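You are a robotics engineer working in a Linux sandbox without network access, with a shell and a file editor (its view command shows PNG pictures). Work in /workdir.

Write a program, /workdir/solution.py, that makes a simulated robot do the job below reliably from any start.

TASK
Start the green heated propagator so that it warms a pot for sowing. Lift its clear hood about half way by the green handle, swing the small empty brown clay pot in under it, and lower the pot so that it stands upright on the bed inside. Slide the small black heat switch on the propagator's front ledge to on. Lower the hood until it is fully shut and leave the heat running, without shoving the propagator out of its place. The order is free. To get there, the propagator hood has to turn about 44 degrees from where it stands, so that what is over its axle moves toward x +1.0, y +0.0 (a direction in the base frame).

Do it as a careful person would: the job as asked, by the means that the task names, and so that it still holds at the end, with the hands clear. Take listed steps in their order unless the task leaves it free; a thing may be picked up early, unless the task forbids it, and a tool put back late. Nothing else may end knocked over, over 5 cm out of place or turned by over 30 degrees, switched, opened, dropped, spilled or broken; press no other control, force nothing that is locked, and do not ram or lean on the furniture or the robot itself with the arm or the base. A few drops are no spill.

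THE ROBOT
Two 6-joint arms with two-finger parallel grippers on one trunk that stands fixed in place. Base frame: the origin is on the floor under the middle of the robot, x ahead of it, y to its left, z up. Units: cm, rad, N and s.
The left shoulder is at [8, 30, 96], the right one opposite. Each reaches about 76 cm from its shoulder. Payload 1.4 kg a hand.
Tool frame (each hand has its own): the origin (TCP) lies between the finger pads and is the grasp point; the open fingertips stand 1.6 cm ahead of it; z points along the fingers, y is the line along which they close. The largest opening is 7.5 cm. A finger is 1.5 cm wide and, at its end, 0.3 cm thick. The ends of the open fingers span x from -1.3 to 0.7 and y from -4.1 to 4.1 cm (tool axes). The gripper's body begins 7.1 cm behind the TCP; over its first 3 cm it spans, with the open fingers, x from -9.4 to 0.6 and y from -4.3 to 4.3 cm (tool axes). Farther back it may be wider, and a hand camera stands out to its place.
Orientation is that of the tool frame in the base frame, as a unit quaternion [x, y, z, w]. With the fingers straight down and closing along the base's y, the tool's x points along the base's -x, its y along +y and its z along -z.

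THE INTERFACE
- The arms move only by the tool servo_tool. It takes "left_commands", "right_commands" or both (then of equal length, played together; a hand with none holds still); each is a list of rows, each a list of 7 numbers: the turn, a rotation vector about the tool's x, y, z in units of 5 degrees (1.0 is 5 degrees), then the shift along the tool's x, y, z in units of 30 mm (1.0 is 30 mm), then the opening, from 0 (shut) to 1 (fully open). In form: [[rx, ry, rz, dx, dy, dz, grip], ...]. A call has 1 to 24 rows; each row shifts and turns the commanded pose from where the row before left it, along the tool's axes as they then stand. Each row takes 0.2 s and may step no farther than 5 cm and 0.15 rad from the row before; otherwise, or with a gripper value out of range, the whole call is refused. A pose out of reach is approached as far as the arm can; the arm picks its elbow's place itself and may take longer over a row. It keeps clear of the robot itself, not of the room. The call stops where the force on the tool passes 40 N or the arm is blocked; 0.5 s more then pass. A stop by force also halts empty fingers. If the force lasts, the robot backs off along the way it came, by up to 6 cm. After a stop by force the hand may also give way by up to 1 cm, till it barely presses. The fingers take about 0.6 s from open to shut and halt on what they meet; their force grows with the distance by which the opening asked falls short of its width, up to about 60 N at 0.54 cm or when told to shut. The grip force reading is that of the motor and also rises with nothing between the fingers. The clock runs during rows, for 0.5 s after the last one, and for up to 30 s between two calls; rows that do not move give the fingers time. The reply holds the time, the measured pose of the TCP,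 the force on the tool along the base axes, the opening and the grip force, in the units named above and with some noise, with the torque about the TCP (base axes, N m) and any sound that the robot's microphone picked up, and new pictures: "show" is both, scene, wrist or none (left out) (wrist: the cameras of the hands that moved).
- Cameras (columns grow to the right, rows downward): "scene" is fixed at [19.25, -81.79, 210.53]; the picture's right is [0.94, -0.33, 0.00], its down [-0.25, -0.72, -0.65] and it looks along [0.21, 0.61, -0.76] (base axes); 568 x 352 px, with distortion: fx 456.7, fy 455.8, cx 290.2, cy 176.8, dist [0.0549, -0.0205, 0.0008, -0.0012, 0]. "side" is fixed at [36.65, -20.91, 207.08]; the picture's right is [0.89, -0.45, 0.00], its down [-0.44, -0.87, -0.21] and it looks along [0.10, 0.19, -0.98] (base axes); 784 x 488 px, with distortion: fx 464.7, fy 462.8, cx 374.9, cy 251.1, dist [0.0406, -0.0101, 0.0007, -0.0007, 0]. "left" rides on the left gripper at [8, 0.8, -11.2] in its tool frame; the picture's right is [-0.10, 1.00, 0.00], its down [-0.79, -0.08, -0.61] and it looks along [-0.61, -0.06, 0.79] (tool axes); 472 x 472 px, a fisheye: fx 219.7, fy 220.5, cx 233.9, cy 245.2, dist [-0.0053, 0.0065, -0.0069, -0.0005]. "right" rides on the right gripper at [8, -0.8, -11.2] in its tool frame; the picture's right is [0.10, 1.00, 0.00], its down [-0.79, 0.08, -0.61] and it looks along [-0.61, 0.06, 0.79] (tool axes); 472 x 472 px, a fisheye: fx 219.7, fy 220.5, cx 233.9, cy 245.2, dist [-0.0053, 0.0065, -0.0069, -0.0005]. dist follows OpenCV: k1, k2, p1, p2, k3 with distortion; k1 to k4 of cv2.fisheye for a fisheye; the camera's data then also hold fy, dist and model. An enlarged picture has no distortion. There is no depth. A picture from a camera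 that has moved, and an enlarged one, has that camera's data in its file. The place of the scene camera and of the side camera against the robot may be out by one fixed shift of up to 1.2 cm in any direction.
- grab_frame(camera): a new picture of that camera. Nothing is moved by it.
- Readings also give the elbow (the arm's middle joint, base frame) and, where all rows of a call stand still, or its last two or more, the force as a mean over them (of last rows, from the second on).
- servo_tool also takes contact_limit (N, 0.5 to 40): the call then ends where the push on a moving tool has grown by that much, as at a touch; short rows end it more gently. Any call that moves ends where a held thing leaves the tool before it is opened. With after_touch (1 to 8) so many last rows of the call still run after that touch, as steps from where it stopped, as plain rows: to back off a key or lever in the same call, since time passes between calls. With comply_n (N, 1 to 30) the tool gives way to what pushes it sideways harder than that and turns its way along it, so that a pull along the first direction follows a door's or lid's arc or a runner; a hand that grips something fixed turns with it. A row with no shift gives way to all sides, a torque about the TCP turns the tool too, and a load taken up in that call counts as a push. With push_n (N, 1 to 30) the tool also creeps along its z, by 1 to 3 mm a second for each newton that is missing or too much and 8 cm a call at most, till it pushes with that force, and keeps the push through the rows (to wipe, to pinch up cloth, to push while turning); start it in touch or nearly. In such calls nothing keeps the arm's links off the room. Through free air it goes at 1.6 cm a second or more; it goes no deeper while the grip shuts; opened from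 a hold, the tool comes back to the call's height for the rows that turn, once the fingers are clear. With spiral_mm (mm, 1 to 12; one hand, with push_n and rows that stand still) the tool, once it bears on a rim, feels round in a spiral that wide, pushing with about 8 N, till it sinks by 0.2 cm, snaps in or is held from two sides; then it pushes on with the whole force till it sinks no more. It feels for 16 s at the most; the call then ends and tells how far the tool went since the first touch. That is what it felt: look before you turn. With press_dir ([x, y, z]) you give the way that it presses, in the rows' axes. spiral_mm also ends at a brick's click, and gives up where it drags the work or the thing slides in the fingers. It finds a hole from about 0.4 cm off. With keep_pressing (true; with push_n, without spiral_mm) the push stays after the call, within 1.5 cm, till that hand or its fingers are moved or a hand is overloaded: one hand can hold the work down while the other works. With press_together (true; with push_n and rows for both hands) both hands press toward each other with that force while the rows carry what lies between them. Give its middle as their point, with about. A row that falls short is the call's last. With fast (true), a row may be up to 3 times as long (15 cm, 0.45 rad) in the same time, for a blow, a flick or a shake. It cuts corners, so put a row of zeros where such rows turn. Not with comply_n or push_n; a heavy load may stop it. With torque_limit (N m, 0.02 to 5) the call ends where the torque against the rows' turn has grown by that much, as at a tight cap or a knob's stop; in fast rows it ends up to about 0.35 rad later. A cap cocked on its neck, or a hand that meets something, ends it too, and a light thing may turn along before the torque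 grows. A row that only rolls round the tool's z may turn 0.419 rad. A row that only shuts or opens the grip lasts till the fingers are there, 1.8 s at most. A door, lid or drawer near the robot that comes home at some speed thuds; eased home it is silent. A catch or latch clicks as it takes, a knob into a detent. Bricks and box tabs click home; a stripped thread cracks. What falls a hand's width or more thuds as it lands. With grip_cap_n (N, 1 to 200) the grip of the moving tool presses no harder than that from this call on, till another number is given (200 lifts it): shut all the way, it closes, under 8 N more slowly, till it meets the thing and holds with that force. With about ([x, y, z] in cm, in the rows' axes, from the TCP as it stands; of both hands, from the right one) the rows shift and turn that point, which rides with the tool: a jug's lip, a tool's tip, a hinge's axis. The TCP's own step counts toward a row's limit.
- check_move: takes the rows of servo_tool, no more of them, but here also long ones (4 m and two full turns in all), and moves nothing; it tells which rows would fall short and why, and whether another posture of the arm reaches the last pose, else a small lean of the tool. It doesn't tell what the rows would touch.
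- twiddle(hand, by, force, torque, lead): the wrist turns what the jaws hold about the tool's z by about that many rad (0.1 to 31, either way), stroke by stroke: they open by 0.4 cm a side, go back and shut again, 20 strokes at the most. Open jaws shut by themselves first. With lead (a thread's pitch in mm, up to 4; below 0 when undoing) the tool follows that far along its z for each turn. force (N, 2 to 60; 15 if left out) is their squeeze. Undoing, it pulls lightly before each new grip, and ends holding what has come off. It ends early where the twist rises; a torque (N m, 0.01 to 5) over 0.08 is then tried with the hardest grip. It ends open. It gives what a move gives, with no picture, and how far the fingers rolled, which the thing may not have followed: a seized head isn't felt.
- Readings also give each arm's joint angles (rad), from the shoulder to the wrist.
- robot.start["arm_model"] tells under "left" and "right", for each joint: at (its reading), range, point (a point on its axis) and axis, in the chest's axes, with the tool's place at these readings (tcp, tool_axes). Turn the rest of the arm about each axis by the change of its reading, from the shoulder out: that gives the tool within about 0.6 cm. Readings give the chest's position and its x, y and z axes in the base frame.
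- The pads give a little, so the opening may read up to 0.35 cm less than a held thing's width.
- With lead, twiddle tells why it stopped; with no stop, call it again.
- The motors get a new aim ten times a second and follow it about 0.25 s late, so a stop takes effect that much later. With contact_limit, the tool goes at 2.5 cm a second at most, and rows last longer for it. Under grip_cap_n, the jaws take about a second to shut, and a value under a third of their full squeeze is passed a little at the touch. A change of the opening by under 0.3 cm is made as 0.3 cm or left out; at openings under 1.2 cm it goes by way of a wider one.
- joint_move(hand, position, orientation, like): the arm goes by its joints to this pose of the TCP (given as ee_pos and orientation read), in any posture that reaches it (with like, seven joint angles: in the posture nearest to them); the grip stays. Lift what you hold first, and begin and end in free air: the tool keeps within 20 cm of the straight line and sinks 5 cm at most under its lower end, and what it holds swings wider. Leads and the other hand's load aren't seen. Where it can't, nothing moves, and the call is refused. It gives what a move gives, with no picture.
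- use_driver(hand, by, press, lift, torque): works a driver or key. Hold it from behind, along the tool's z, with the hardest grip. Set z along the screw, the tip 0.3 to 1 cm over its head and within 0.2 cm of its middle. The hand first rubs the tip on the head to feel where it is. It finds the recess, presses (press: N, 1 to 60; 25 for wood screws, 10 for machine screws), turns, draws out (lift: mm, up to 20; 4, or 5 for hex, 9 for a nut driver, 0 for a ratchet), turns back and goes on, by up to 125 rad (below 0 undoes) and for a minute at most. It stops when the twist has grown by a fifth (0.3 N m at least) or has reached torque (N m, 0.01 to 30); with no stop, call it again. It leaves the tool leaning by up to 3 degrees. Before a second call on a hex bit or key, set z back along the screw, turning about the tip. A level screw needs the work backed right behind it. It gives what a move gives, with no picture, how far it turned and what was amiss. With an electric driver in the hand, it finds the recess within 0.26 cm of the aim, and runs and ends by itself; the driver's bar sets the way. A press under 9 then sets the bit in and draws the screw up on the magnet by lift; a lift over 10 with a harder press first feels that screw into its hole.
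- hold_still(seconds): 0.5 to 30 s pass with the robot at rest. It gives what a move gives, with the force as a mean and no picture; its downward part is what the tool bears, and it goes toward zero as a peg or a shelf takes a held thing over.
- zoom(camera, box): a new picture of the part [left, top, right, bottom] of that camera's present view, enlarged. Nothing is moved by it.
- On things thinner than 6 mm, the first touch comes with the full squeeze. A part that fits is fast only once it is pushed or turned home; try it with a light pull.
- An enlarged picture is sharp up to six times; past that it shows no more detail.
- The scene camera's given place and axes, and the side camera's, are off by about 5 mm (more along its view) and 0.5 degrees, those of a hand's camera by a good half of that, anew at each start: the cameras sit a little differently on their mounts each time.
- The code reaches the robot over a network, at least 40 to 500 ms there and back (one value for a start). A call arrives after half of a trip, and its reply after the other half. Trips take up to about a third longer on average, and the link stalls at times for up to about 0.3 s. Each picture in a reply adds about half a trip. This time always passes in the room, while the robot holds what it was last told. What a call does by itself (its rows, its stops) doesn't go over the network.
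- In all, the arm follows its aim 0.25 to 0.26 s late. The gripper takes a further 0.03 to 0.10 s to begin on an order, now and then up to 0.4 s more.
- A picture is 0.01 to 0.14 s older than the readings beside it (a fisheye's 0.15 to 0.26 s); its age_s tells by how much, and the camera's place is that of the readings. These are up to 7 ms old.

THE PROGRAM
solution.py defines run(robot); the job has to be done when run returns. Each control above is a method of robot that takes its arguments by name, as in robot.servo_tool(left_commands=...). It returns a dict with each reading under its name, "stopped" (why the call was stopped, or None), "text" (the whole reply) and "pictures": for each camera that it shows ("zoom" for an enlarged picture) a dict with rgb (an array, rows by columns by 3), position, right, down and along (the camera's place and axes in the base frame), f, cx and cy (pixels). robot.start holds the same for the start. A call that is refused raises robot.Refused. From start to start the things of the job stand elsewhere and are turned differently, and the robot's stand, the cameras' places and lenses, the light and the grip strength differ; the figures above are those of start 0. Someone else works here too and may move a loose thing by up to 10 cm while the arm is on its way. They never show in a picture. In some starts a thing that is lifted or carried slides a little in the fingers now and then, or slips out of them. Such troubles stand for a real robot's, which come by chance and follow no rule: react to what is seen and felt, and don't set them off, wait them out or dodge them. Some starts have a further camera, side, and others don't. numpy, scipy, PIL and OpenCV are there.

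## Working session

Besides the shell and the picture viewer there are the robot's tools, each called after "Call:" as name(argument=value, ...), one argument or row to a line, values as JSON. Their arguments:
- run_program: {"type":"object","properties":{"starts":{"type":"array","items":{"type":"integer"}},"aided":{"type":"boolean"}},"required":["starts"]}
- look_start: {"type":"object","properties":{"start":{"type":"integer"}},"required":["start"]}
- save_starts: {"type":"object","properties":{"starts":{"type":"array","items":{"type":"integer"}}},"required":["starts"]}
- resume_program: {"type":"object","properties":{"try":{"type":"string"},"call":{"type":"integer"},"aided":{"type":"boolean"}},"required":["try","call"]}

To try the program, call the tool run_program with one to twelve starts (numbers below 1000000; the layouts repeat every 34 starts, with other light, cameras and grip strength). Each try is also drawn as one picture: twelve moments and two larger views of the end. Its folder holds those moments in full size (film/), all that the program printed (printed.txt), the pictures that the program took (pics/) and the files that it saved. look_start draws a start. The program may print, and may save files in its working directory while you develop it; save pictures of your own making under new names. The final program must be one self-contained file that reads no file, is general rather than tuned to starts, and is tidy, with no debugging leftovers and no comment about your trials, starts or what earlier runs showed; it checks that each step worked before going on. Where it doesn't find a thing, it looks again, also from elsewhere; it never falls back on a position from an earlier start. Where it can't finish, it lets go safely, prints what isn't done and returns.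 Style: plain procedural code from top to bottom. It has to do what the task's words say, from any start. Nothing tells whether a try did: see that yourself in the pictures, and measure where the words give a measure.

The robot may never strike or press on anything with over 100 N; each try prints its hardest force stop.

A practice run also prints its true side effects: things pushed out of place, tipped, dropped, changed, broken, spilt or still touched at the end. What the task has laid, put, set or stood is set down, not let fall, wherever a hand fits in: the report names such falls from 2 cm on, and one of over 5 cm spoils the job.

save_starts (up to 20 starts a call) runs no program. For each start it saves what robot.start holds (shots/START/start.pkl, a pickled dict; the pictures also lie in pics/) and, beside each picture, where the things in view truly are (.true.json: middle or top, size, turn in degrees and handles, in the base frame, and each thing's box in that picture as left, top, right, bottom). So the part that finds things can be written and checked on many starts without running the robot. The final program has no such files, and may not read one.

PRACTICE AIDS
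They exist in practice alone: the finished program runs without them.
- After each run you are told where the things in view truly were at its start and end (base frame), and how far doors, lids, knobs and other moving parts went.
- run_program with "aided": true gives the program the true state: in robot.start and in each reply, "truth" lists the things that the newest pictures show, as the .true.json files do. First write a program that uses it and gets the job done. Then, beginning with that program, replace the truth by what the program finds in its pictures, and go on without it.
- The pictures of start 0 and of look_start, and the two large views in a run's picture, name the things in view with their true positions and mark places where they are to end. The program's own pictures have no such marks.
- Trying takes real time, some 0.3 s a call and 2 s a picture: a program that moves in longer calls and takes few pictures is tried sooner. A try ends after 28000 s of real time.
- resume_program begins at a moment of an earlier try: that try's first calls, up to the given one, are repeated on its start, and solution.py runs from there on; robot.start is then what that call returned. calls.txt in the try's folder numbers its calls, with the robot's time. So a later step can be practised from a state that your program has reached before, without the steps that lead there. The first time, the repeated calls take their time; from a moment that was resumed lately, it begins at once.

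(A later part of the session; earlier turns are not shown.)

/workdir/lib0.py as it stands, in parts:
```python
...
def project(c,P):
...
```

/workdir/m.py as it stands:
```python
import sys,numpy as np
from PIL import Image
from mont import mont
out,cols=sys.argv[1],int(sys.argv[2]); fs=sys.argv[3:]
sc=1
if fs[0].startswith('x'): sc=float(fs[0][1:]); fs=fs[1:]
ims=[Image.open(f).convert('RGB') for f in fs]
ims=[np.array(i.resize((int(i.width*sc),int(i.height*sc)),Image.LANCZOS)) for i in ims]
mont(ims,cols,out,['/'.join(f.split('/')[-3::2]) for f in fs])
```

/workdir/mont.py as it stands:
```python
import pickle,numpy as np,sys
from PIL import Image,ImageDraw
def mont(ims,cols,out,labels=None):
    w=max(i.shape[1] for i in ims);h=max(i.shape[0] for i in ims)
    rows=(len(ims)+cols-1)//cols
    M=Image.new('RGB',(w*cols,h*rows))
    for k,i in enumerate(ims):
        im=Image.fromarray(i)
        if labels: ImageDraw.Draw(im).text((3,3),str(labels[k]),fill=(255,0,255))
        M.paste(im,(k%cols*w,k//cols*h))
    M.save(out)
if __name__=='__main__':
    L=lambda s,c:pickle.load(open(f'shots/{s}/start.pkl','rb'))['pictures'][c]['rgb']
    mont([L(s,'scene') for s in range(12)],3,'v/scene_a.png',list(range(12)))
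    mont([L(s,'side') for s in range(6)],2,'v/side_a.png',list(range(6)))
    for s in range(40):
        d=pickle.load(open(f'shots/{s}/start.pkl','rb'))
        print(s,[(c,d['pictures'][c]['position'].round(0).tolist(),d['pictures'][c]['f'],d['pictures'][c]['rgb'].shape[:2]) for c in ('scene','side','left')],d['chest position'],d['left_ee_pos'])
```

View /workdir/v/a.png

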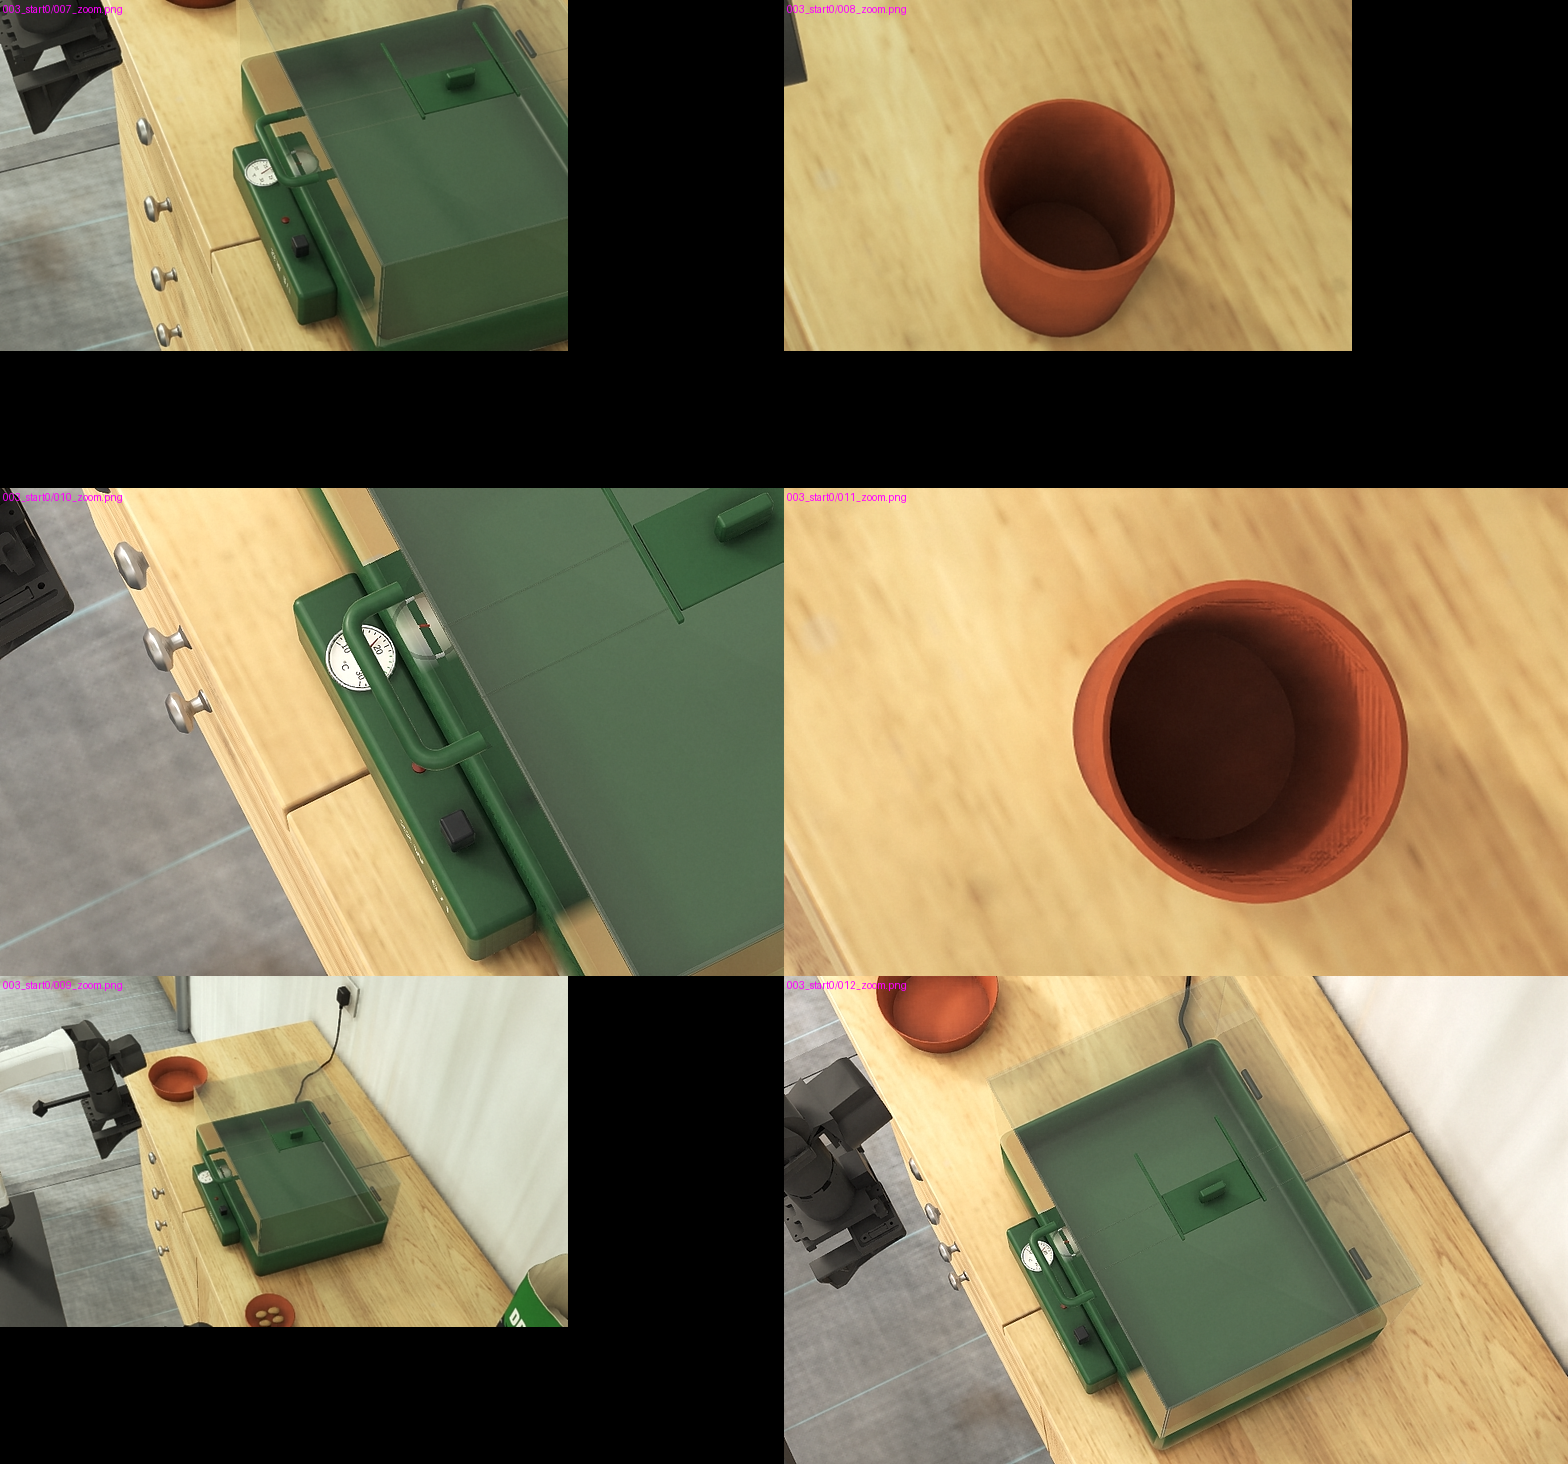

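View /workdir/v/b.png

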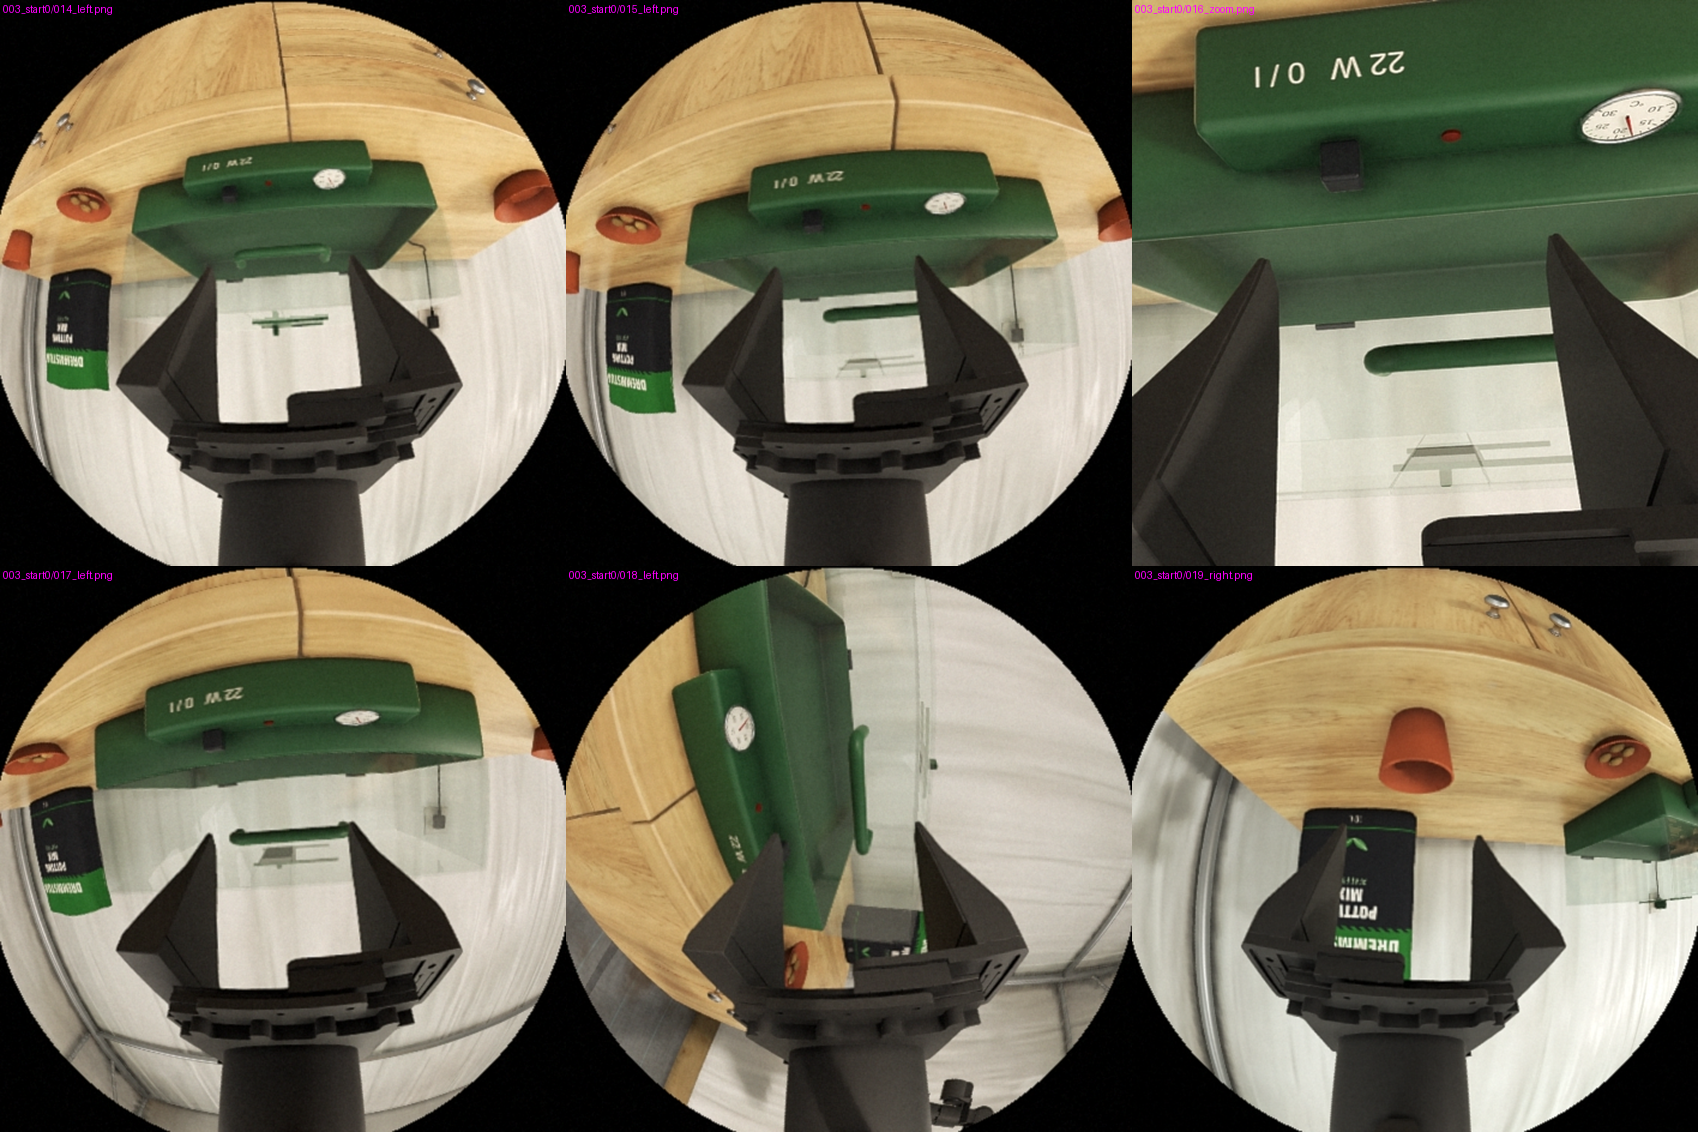

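```bash
cd /workdir && cat > u.py <<'E'
import json,numpy as np,cv2
from PIL import Image
from lib0 import *
def load(f):
    c=json.load(open(f+'.json'))
    for k in('position','right','down','along','dist'):
        if k in c:c[k]=np.array(c[k],float)
    c['rgb']=np.array(Image.open(f+'.png').convert('RGB'));return c
def ray(c,uv):
    uv=np.array(uv,float).reshape(-1,1,2)
    K=np.array([[c['f'],0,c['cx']],[0,c.get('fy',c['f']),c['cy']],[0,0,1]])
    if c.get('model')=='fisheye': n=cv2.fisheye.undistortPoints(uv,K,c['dist'])[:,0]
    else: n=cv2.undistortPoints(uv,K,c.get('dist',np.zeros(5)))[:,0]
    d=n[:,:1]*c['right']+n[:,1:]*c['down']+c['along'];return d/np.linalg.norm(d,axis=1,keepdims=True)
def tri(obs):
    A=np.zeros((3,3));b=np.zeros(3)
    for c,uv in obs:
        d=ray(c,uv)[0];M=np.eye(3)-np.outer(d,d);A+=M;b+=M@c['position']
    return np.linalg.solve(A,b)
def onplane(c,uv,z,ax=2):
    d=ray(c,uv);return c['position']+d*((z-c['position'][ax])/d[:,ax:ax+1])
E
cat > t1.py <<'E'
from u import *
P='runs/003_start0/pics/'
a=load(P+'007_zoom');b=load(P+'010_zoom')
for n,ua,ub in[('dial',(261,172),(361,169)),('lamp',(285.5,219.5),(418.5,279)),('swtop',(300,241),(457,338)),('ventknob',(461,72),(745,22))]:
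    print(n,tri([(a,ua),(b,ub)]).round(2))
from mont import mont
ims=[]
for n in('014_left','015_left','017_left','018_left','019_right','016_zoom'):
    c=load(P+n);im=cv2.resize(c['rgb'],None,fx=1.3,fy=1.3)
    pts=np.array([[52.8,23,101],[54,17.5,92.9],[56,2,94.5],[56,44,94.5],[56,2,87],[56,44,87],[57.4,-34,94],[57.4,-34,87],[71,20.5,107.6],[55,-8,88]])
    for u,v in project(c,pts): cv2.circle(im,(int(u*1.3),int(v*1.3)),3,(255,0,255),-1)
    ims.append(im)
mont(ims,3,'v/a.png')
E
python3 t1.py
```

```text
dial [54.77 31.11 87.36]
lamp [54.79 23.54 87.7 ]
swtop [54.83 18.93 89.29]
ventknob [ 72.52  22.07 104.33]
```

View /workdir/v/a.png

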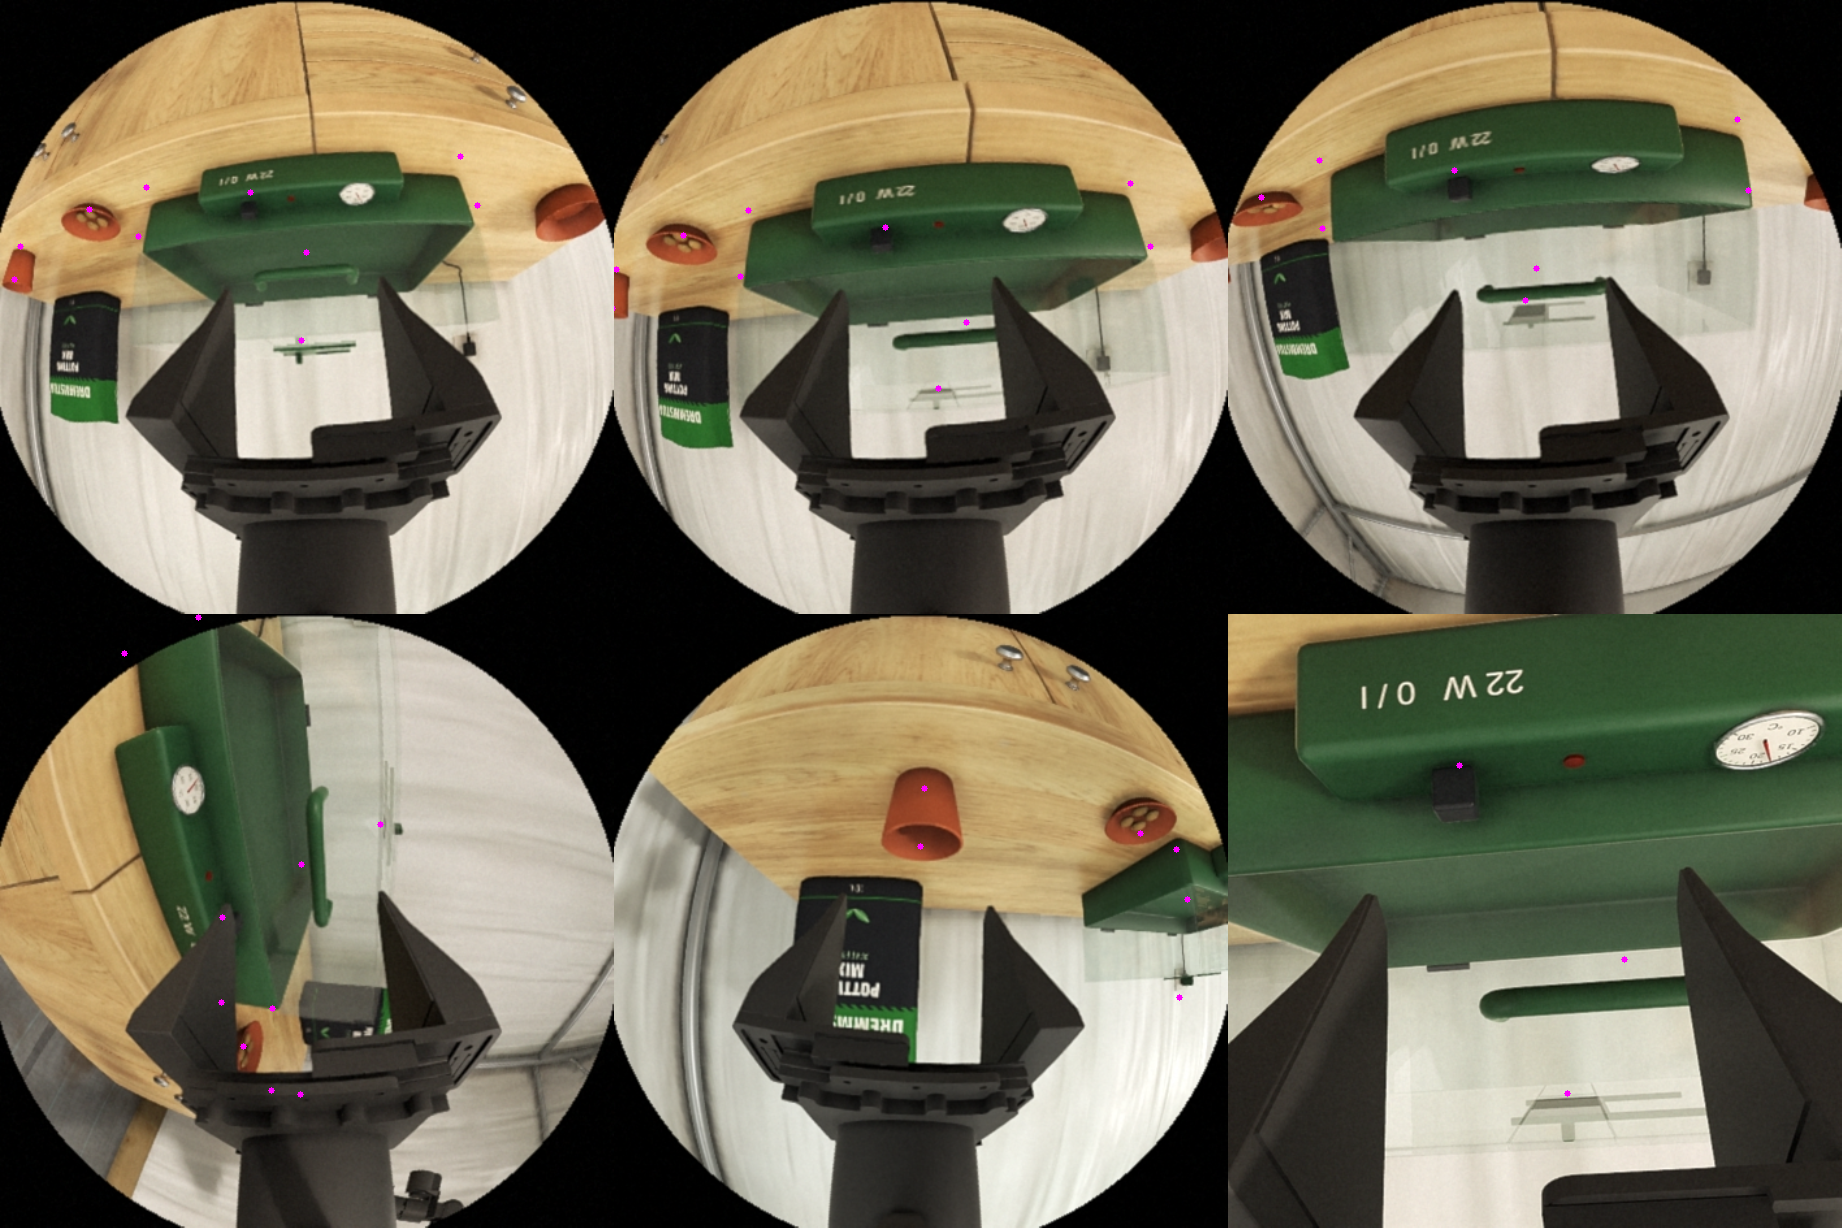

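```bash
cd /workdir && cat > t2.py <<'E'
from u import *
P='runs/003_start0/pics/'
b=load(P+'010_zoom')
off=np.array([54,17.5,93.7])-onplane(b,(457,338),93.7)[0];print(off)
for n,ub,z in[('dial',(361,169),92.3),('dial l',(326,169),92.3),('dial r',(396,169),92.3),('lamp',(418.5,279),92.3),('h1',(346,122),101),('h2',(424,278),101),('h1r',(398,101),101),('h2r',(483,253),101),('ledge',(293,112),92),('ledge2',(466,447),92),('ledge3',(535,420),92)]:
    print(n,(onplane(b,ub,z)[0]+off).round(2))
E
python3 t2.py; P=runs/003_start0/pics;python3 m.py v/a.png 2 x2 $P/014_left.png $P/016_zoom.png; python3 m.py v/b.png 1 x2 $P/010_zoom.png
```

```text
[-0.77886227  0.2085407   0.        ]
dial [53.96 29.   92.3 ]
dial l [52.26 29.87 92.3 ]
dial r [55.65 28.14 92.3 ]
lamp [53.89 21.9  92.3 ]
h1 [ 53.04  27.87 101.  ]
h2 [ 52.79  18.6  101.  ]
h1r [ 55.89  27.7  101.  ]
h2r [ 56.01  18.45 101.  ]
ledge [52.17 33.83 92.  ]
ledge2 [51.94 12.41 92.  ]
ledge3 [55.89 12.08 92.  ]
```

View /workdir/v/a.png

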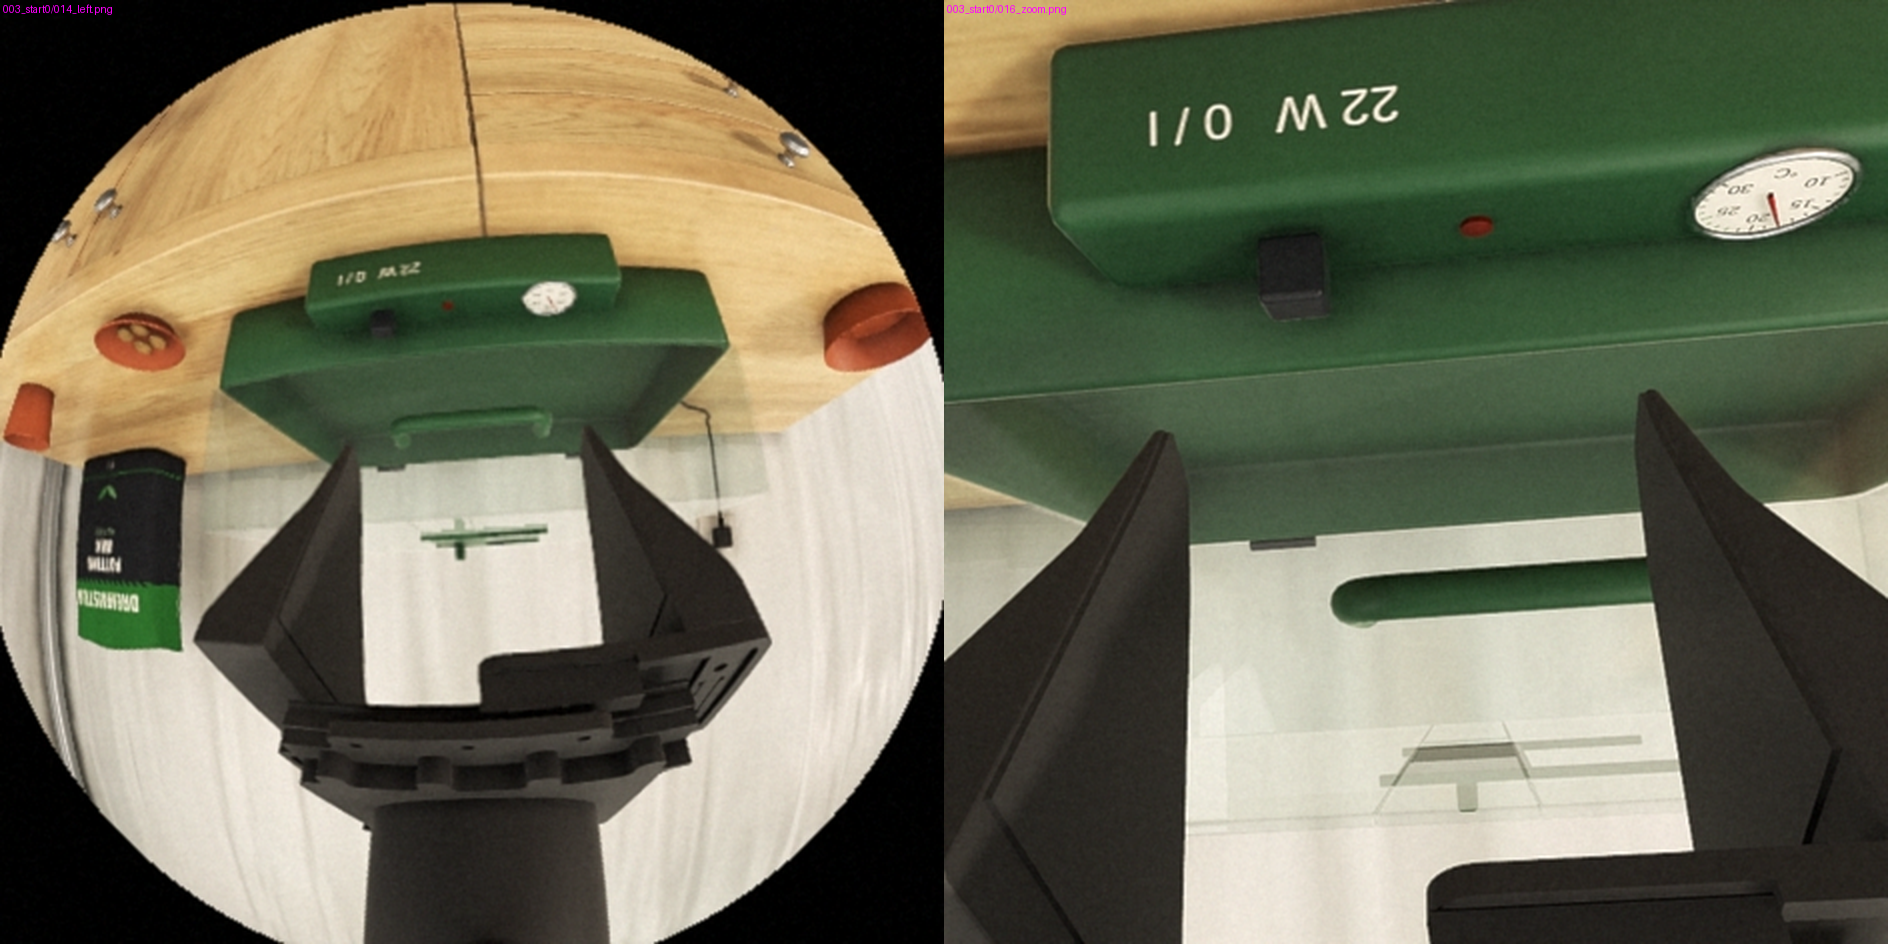

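View /workdir/v/b.png

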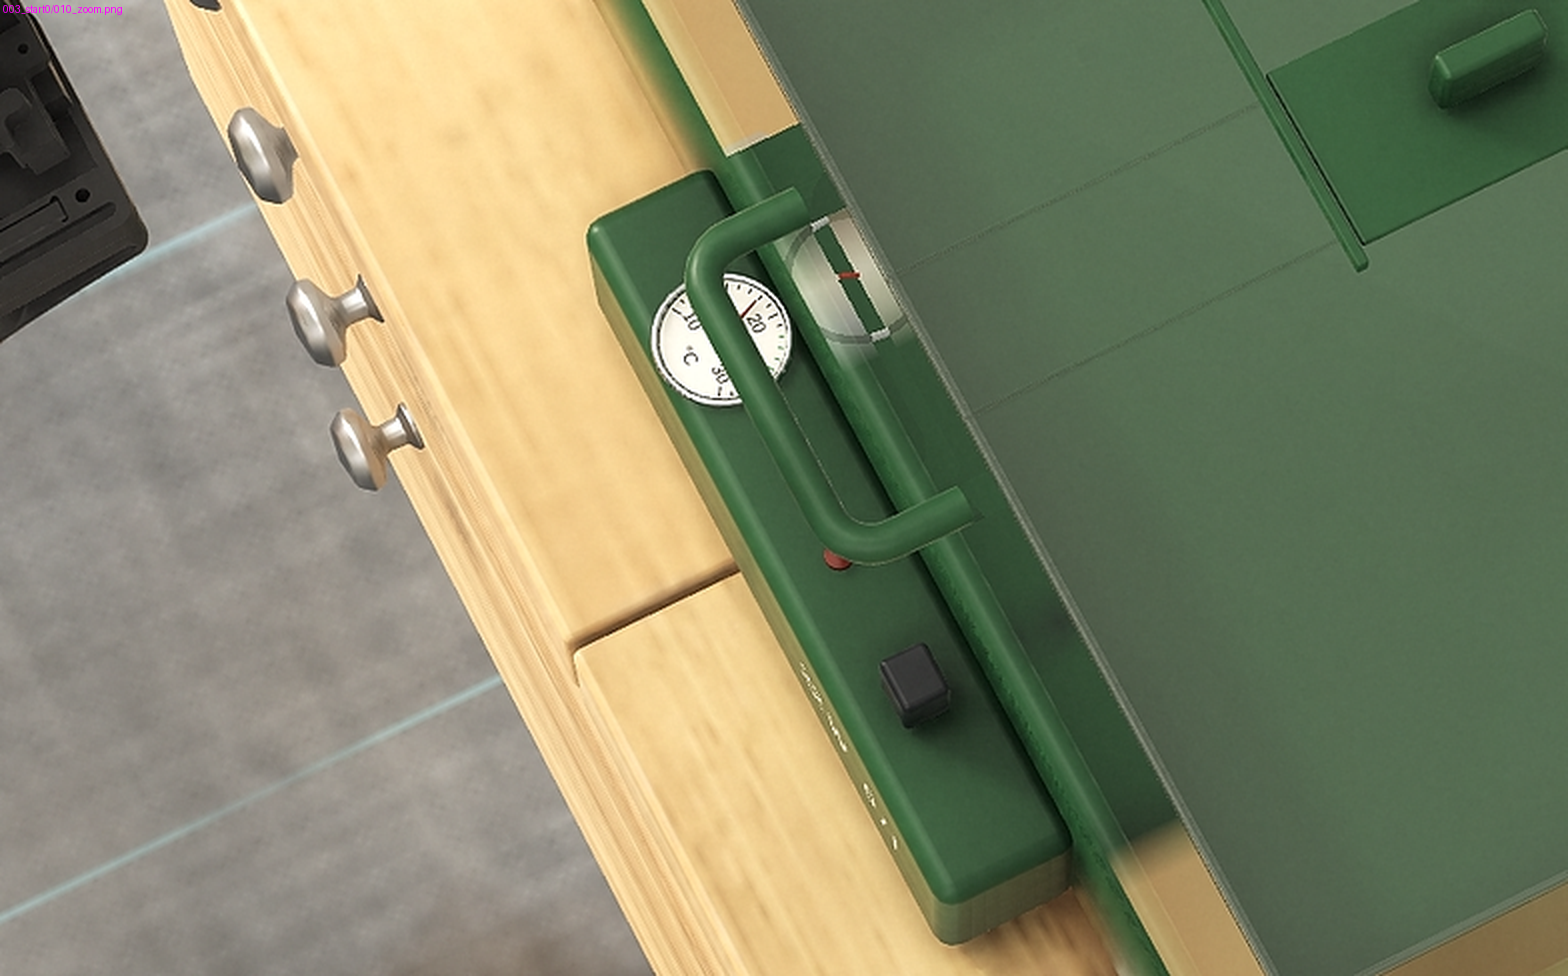

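```bash
cd /workdir && cat > vis.py <<'E'
import cv2
import numpy as np
from scipy import ndimage
from scipy.spatial.transform import Rotation

PIVOT = np.array([30.4, 0.0, 7.6])
HANDLE = np.array([-3.2, 0.0, 14.0])
DIAL = np.array([-2.0, 6.0, 5.2])
LAMP = np.array([-2.0, -1.0, 5.1])
PAR = dict(rc=1.2, re=0.5, lw=11.0, lh=5.0, lr=0.5, hw=4.5, hr=0.5, hb=1.0, z0=0.0, lz0=0.0, grow=0.0, top=7.5)

def unit(v):
    return v / np.linalg.norm(v, axis=-1, keepdims=True)

def frame(position=(0, 0, 0), axes=np.eye(3)):
    T = np.eye(4)
    T[:3, :3], T[:3, 3] = axes, position
    return T

def turn(vector):
    return Rotation.from_rotvec(vector).as_matrix()

def rotvec(axes):
    return Rotation.from_matrix(axes).as_rotvec()

def apply(T, points):
    return np.asarray(points, float) @ T[:3, :3].T + T[:3, 3]

inv = np.linalg.inv

def camera_frame(pic):
    return frame(pic["position"], np.column_stack([pic["right"], pic["down"], pic["along"]]))

def lens(pic):
    K = np.array([[pic["f"], 0, pic["cx"]], [0, pic.get("fy", pic["f"]), pic["cy"]], [0, 0, 1.0]])
    return K, np.array(pic.get("dist", np.zeros(5)), float)

def project(pic, points):
    X = apply(inv(camera_frame(pic)), np.atleast_2d(points))
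    X[:, 2] = np.maximum(X[:, 2], 1e-3)
    model = cv2.fisheye if pic.get("model") == "fisheye" else cv2
    return model.projectPoints(X[:, None], np.zeros(3), np.zeros(3), *lens(pic))[0][:, 0]

def rays(pic, pixels):
    model = cv2.fisheye if pic.get("model") == "fisheye" else cv2
    n = model.undistortPoints(np.array(pixels, float).reshape(-1, 1, 2), *lens(pic))[:, 0]
    return unit(np.column_stack([n, np.ones(len(n))]) @ camera_frame(pic)[:3, :3].T)

def corner(a, b, radius):
    a, b = a + radius, b + radius
    return np.hypot(np.maximum(a, 0), np.maximum(b, 0)) + np.minimum(np.maximum(a, b), 0) - radius

def base_shape(p):
    x, y, z = np.moveaxis(p, -1, 0); P=PAR
    tray = corner(corner(abs(x - 15) - 15, abs(y) - 21, P['rc']), np.maximum(z-P['top'],P['z0']-z), P['re'])
    ledge = corner(corner(abs(x) - 4, abs(y) - P['lw'], P['lr']), np.maximum(z-P['lh'],P['lz0']-z), P['lr'])
    return np.minimum(tray, ledge)

def handle_shape(p):
    x, y, z = np.moveaxis(p - HANDLE, -1, 0); P=PAR
    return np.maximum(np.hypot(corner(-x, abs(y) - P['hw'], P['hb']), z) - P['hr'], x - 3.3)

def shut_shape(p):
    return np.minimum(base_shape(p), handle_shape(p))

def green_mask(rgb):
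    r, g, b = np.moveaxis(cv2.GaussianBlur(rgb.astype(np.float32), (0, 0), 0.8), -1, 0)
    return (g > 1.18 * r + 3) & (g > 1.08 * b + 2)

def outline(pic, mask, value, least, count=500):
    """Sub-pixel points of the mask's border at which value rises outward by at least `least`."""
    mask = ndimage.binary_fill_holes(ndimage.binary_opening(mask))
    v, u = np.nonzero(mask & ~ndimage.binary_erosion(mask, border_value=1))
    soft = cv2.GaussianBlur(mask.astype(np.float32), (0, 0), 1.5)
    dv, du = np.gradient(soft)
    normal = -unit(np.column_stack([du[v, u], dv[v, u]]) + 1e-9)
    steps = np.arange(-3, 4.01, 0.25)
    line = np.column_stack([u, v])[:, None] + steps[:, None] * normal[:, None]
    profile = ndimage.map_coordinates(value.astype(np.float32), [line[..., 1], line[..., 0]], order=1, mode="nearest")
    slope = np.gradient(profile, axis=1)
    weight = np.maximum(slope - 0.5 * slope.max(axis=1, keepdims=True), 1e-9)
    points = (line * weight[..., None]).sum(1) / weight.sum(1)[:, None]
    points = points[profile[:, -3:].mean(1) - profile[:, 4:10].mean(1) > least]
    return points[:: len(points) // count + 1]

def graze(shape, T, eye, directions, size, centre):
    """Where each ray passes closest to (or deepest in) the shape: local points and ranges."""
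    origin, d = apply(inv(T), eye), directions @ T[:3, :3]
    t = np.maximum(d @ (centre - origin), 0)
    for span, n in ((size, 81), (size / 40, 11)):
        ts = np.maximum(t[:, None] + np.linspace(-span, span, n), 2.0)
        best = np.argmin(shape(origin + ts[..., None] * d[:, None]) / ts, axis=1)
        t = ts[np.arange(len(d)), best]
    return origin + t[:, None] * d, t

def fit(shape, pic, pixels, guess, slack, size, centre, marks=(), rough=0.08, iters=16):
    eye, directions = np.array(pic["position"], float), rays(pic, pixels)
    T = guess.copy()
    fine=0.004
    for scale in np.r_[np.geomspace(rough, fine, iters), fine, fine]:
        p, t = graze(shape, T, eye, directions, size, centre)
        miss = shape(p) / t
        n = np.stack([shape(p + e) - shape(p - e) for e in 0.02 * np.eye(3)], 1) / 0.04
        d = directions @ T[:3, :3]
        n -= d * (n * d).sum(1, keepdims=True)
        w = 1 / (1 + (miss / scale) ** 2) / (3 * scale)
        A = [np.column_stack([n, np.cross(p, n)]) * (w / t)[:, None], np.diag(1 / slack)]
        off = inv(T) @ guess
        b = [miss * w, np.r_[off[:3, 3], rotvec(off[:3, :3])] / slack]
        x = np.linalg.lstsq(np.vstack(A), np.concatenate(b), rcond=None)[0]
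        T = T @ frame(x[:3], turn(x[3:]))
    return T, miss
E
cat > t3.py <<'E'
from u import load
from vis import *
from mont import mont
import time
P='runs/003_start0/pics/'
ims=[]
for n in('014_left','015_left','017_left','018_left','019_right','016_zoom'):
    c=load(P+n);im=cv2.resize(c['rgb'],None,fx=1.3,fy=1.3)
    t0=time.time()
    px=outline(c,green_mask(c['rgb']),c['rgb'][...,0],30)
    T,miss=fit(shut_shape,c,px,frame([56,23,87]),np.array([3,3,3,.1,.1,.1]),30,np.array([13,0,4.]))
    print(n,len(px),(abs(miss)<.005).mean(),T[:3,3].round(2),np.degrees(rotvec(T[:3,:3])).round(2),apply(T,HANDLE).round(2),np.median(abs(miss))*c['f'],time.time()-t0)
    for (u,v),m in zip(px,miss): cv2.circle(im,(int(u*1.3+.5),int(v*1.3+.5)),1,(255,0,255) if abs(m)<.004 else (0,0,255) if m>0 else (255,0,0),-1)
    for u,v in project(c,apply(T,[DIAL,LAMP,[-2,-5.5,5.9],HANDLE])): cv2.circle(im,(int(u*1.3+.5),int(v*1.3+.5)),2,(0,255,255),-1)
    ims.append(im)
mont(ims,3,'v/a.png')
E
python3 t3.py
```

```text
014_left 305 0.6754098360655738 [57.22 22.76 88.95] [ 0.71 -3.    0.15] [ 53.29  22.58 102.77] 0.18502137342429195 0.07704663276672363
015_left 392 0.6862244897959183 [56.42 22.81 88.09] [ 0.33 -2.02  0.42] [ 52.72  22.7  101.96] 0.2787726641696261 0.09488463401794434
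017_left 415 0.7156626506024096 [56.24 23.5  88.76] [ 0.32 -2.89  1.19] [ 52.34  23.35 102.58] 0.28111361804605417 0.10066652297973633
018_left 250 0.8 [55.5  23.32 88.3 ] [ 0.93 -1.86 -0.02] [ 51.85  23.09 102.19] 0.21631161626910678 0.07144403457641602
019_right 184 0.1956521739130435 [54.8  23.67 84.55] [0.36 0.74 1.62] [51.78 23.5  98.59] 148.1048374746298 0.06083273887634277
016_zoom 364 0.9945054945054945 [56.32 22.8  88.3 ] [ 0.07 -2.12 -0.2 ] [ 52.6   22.8  102.17] 0.12750260620350554 0.08367562294006348
```

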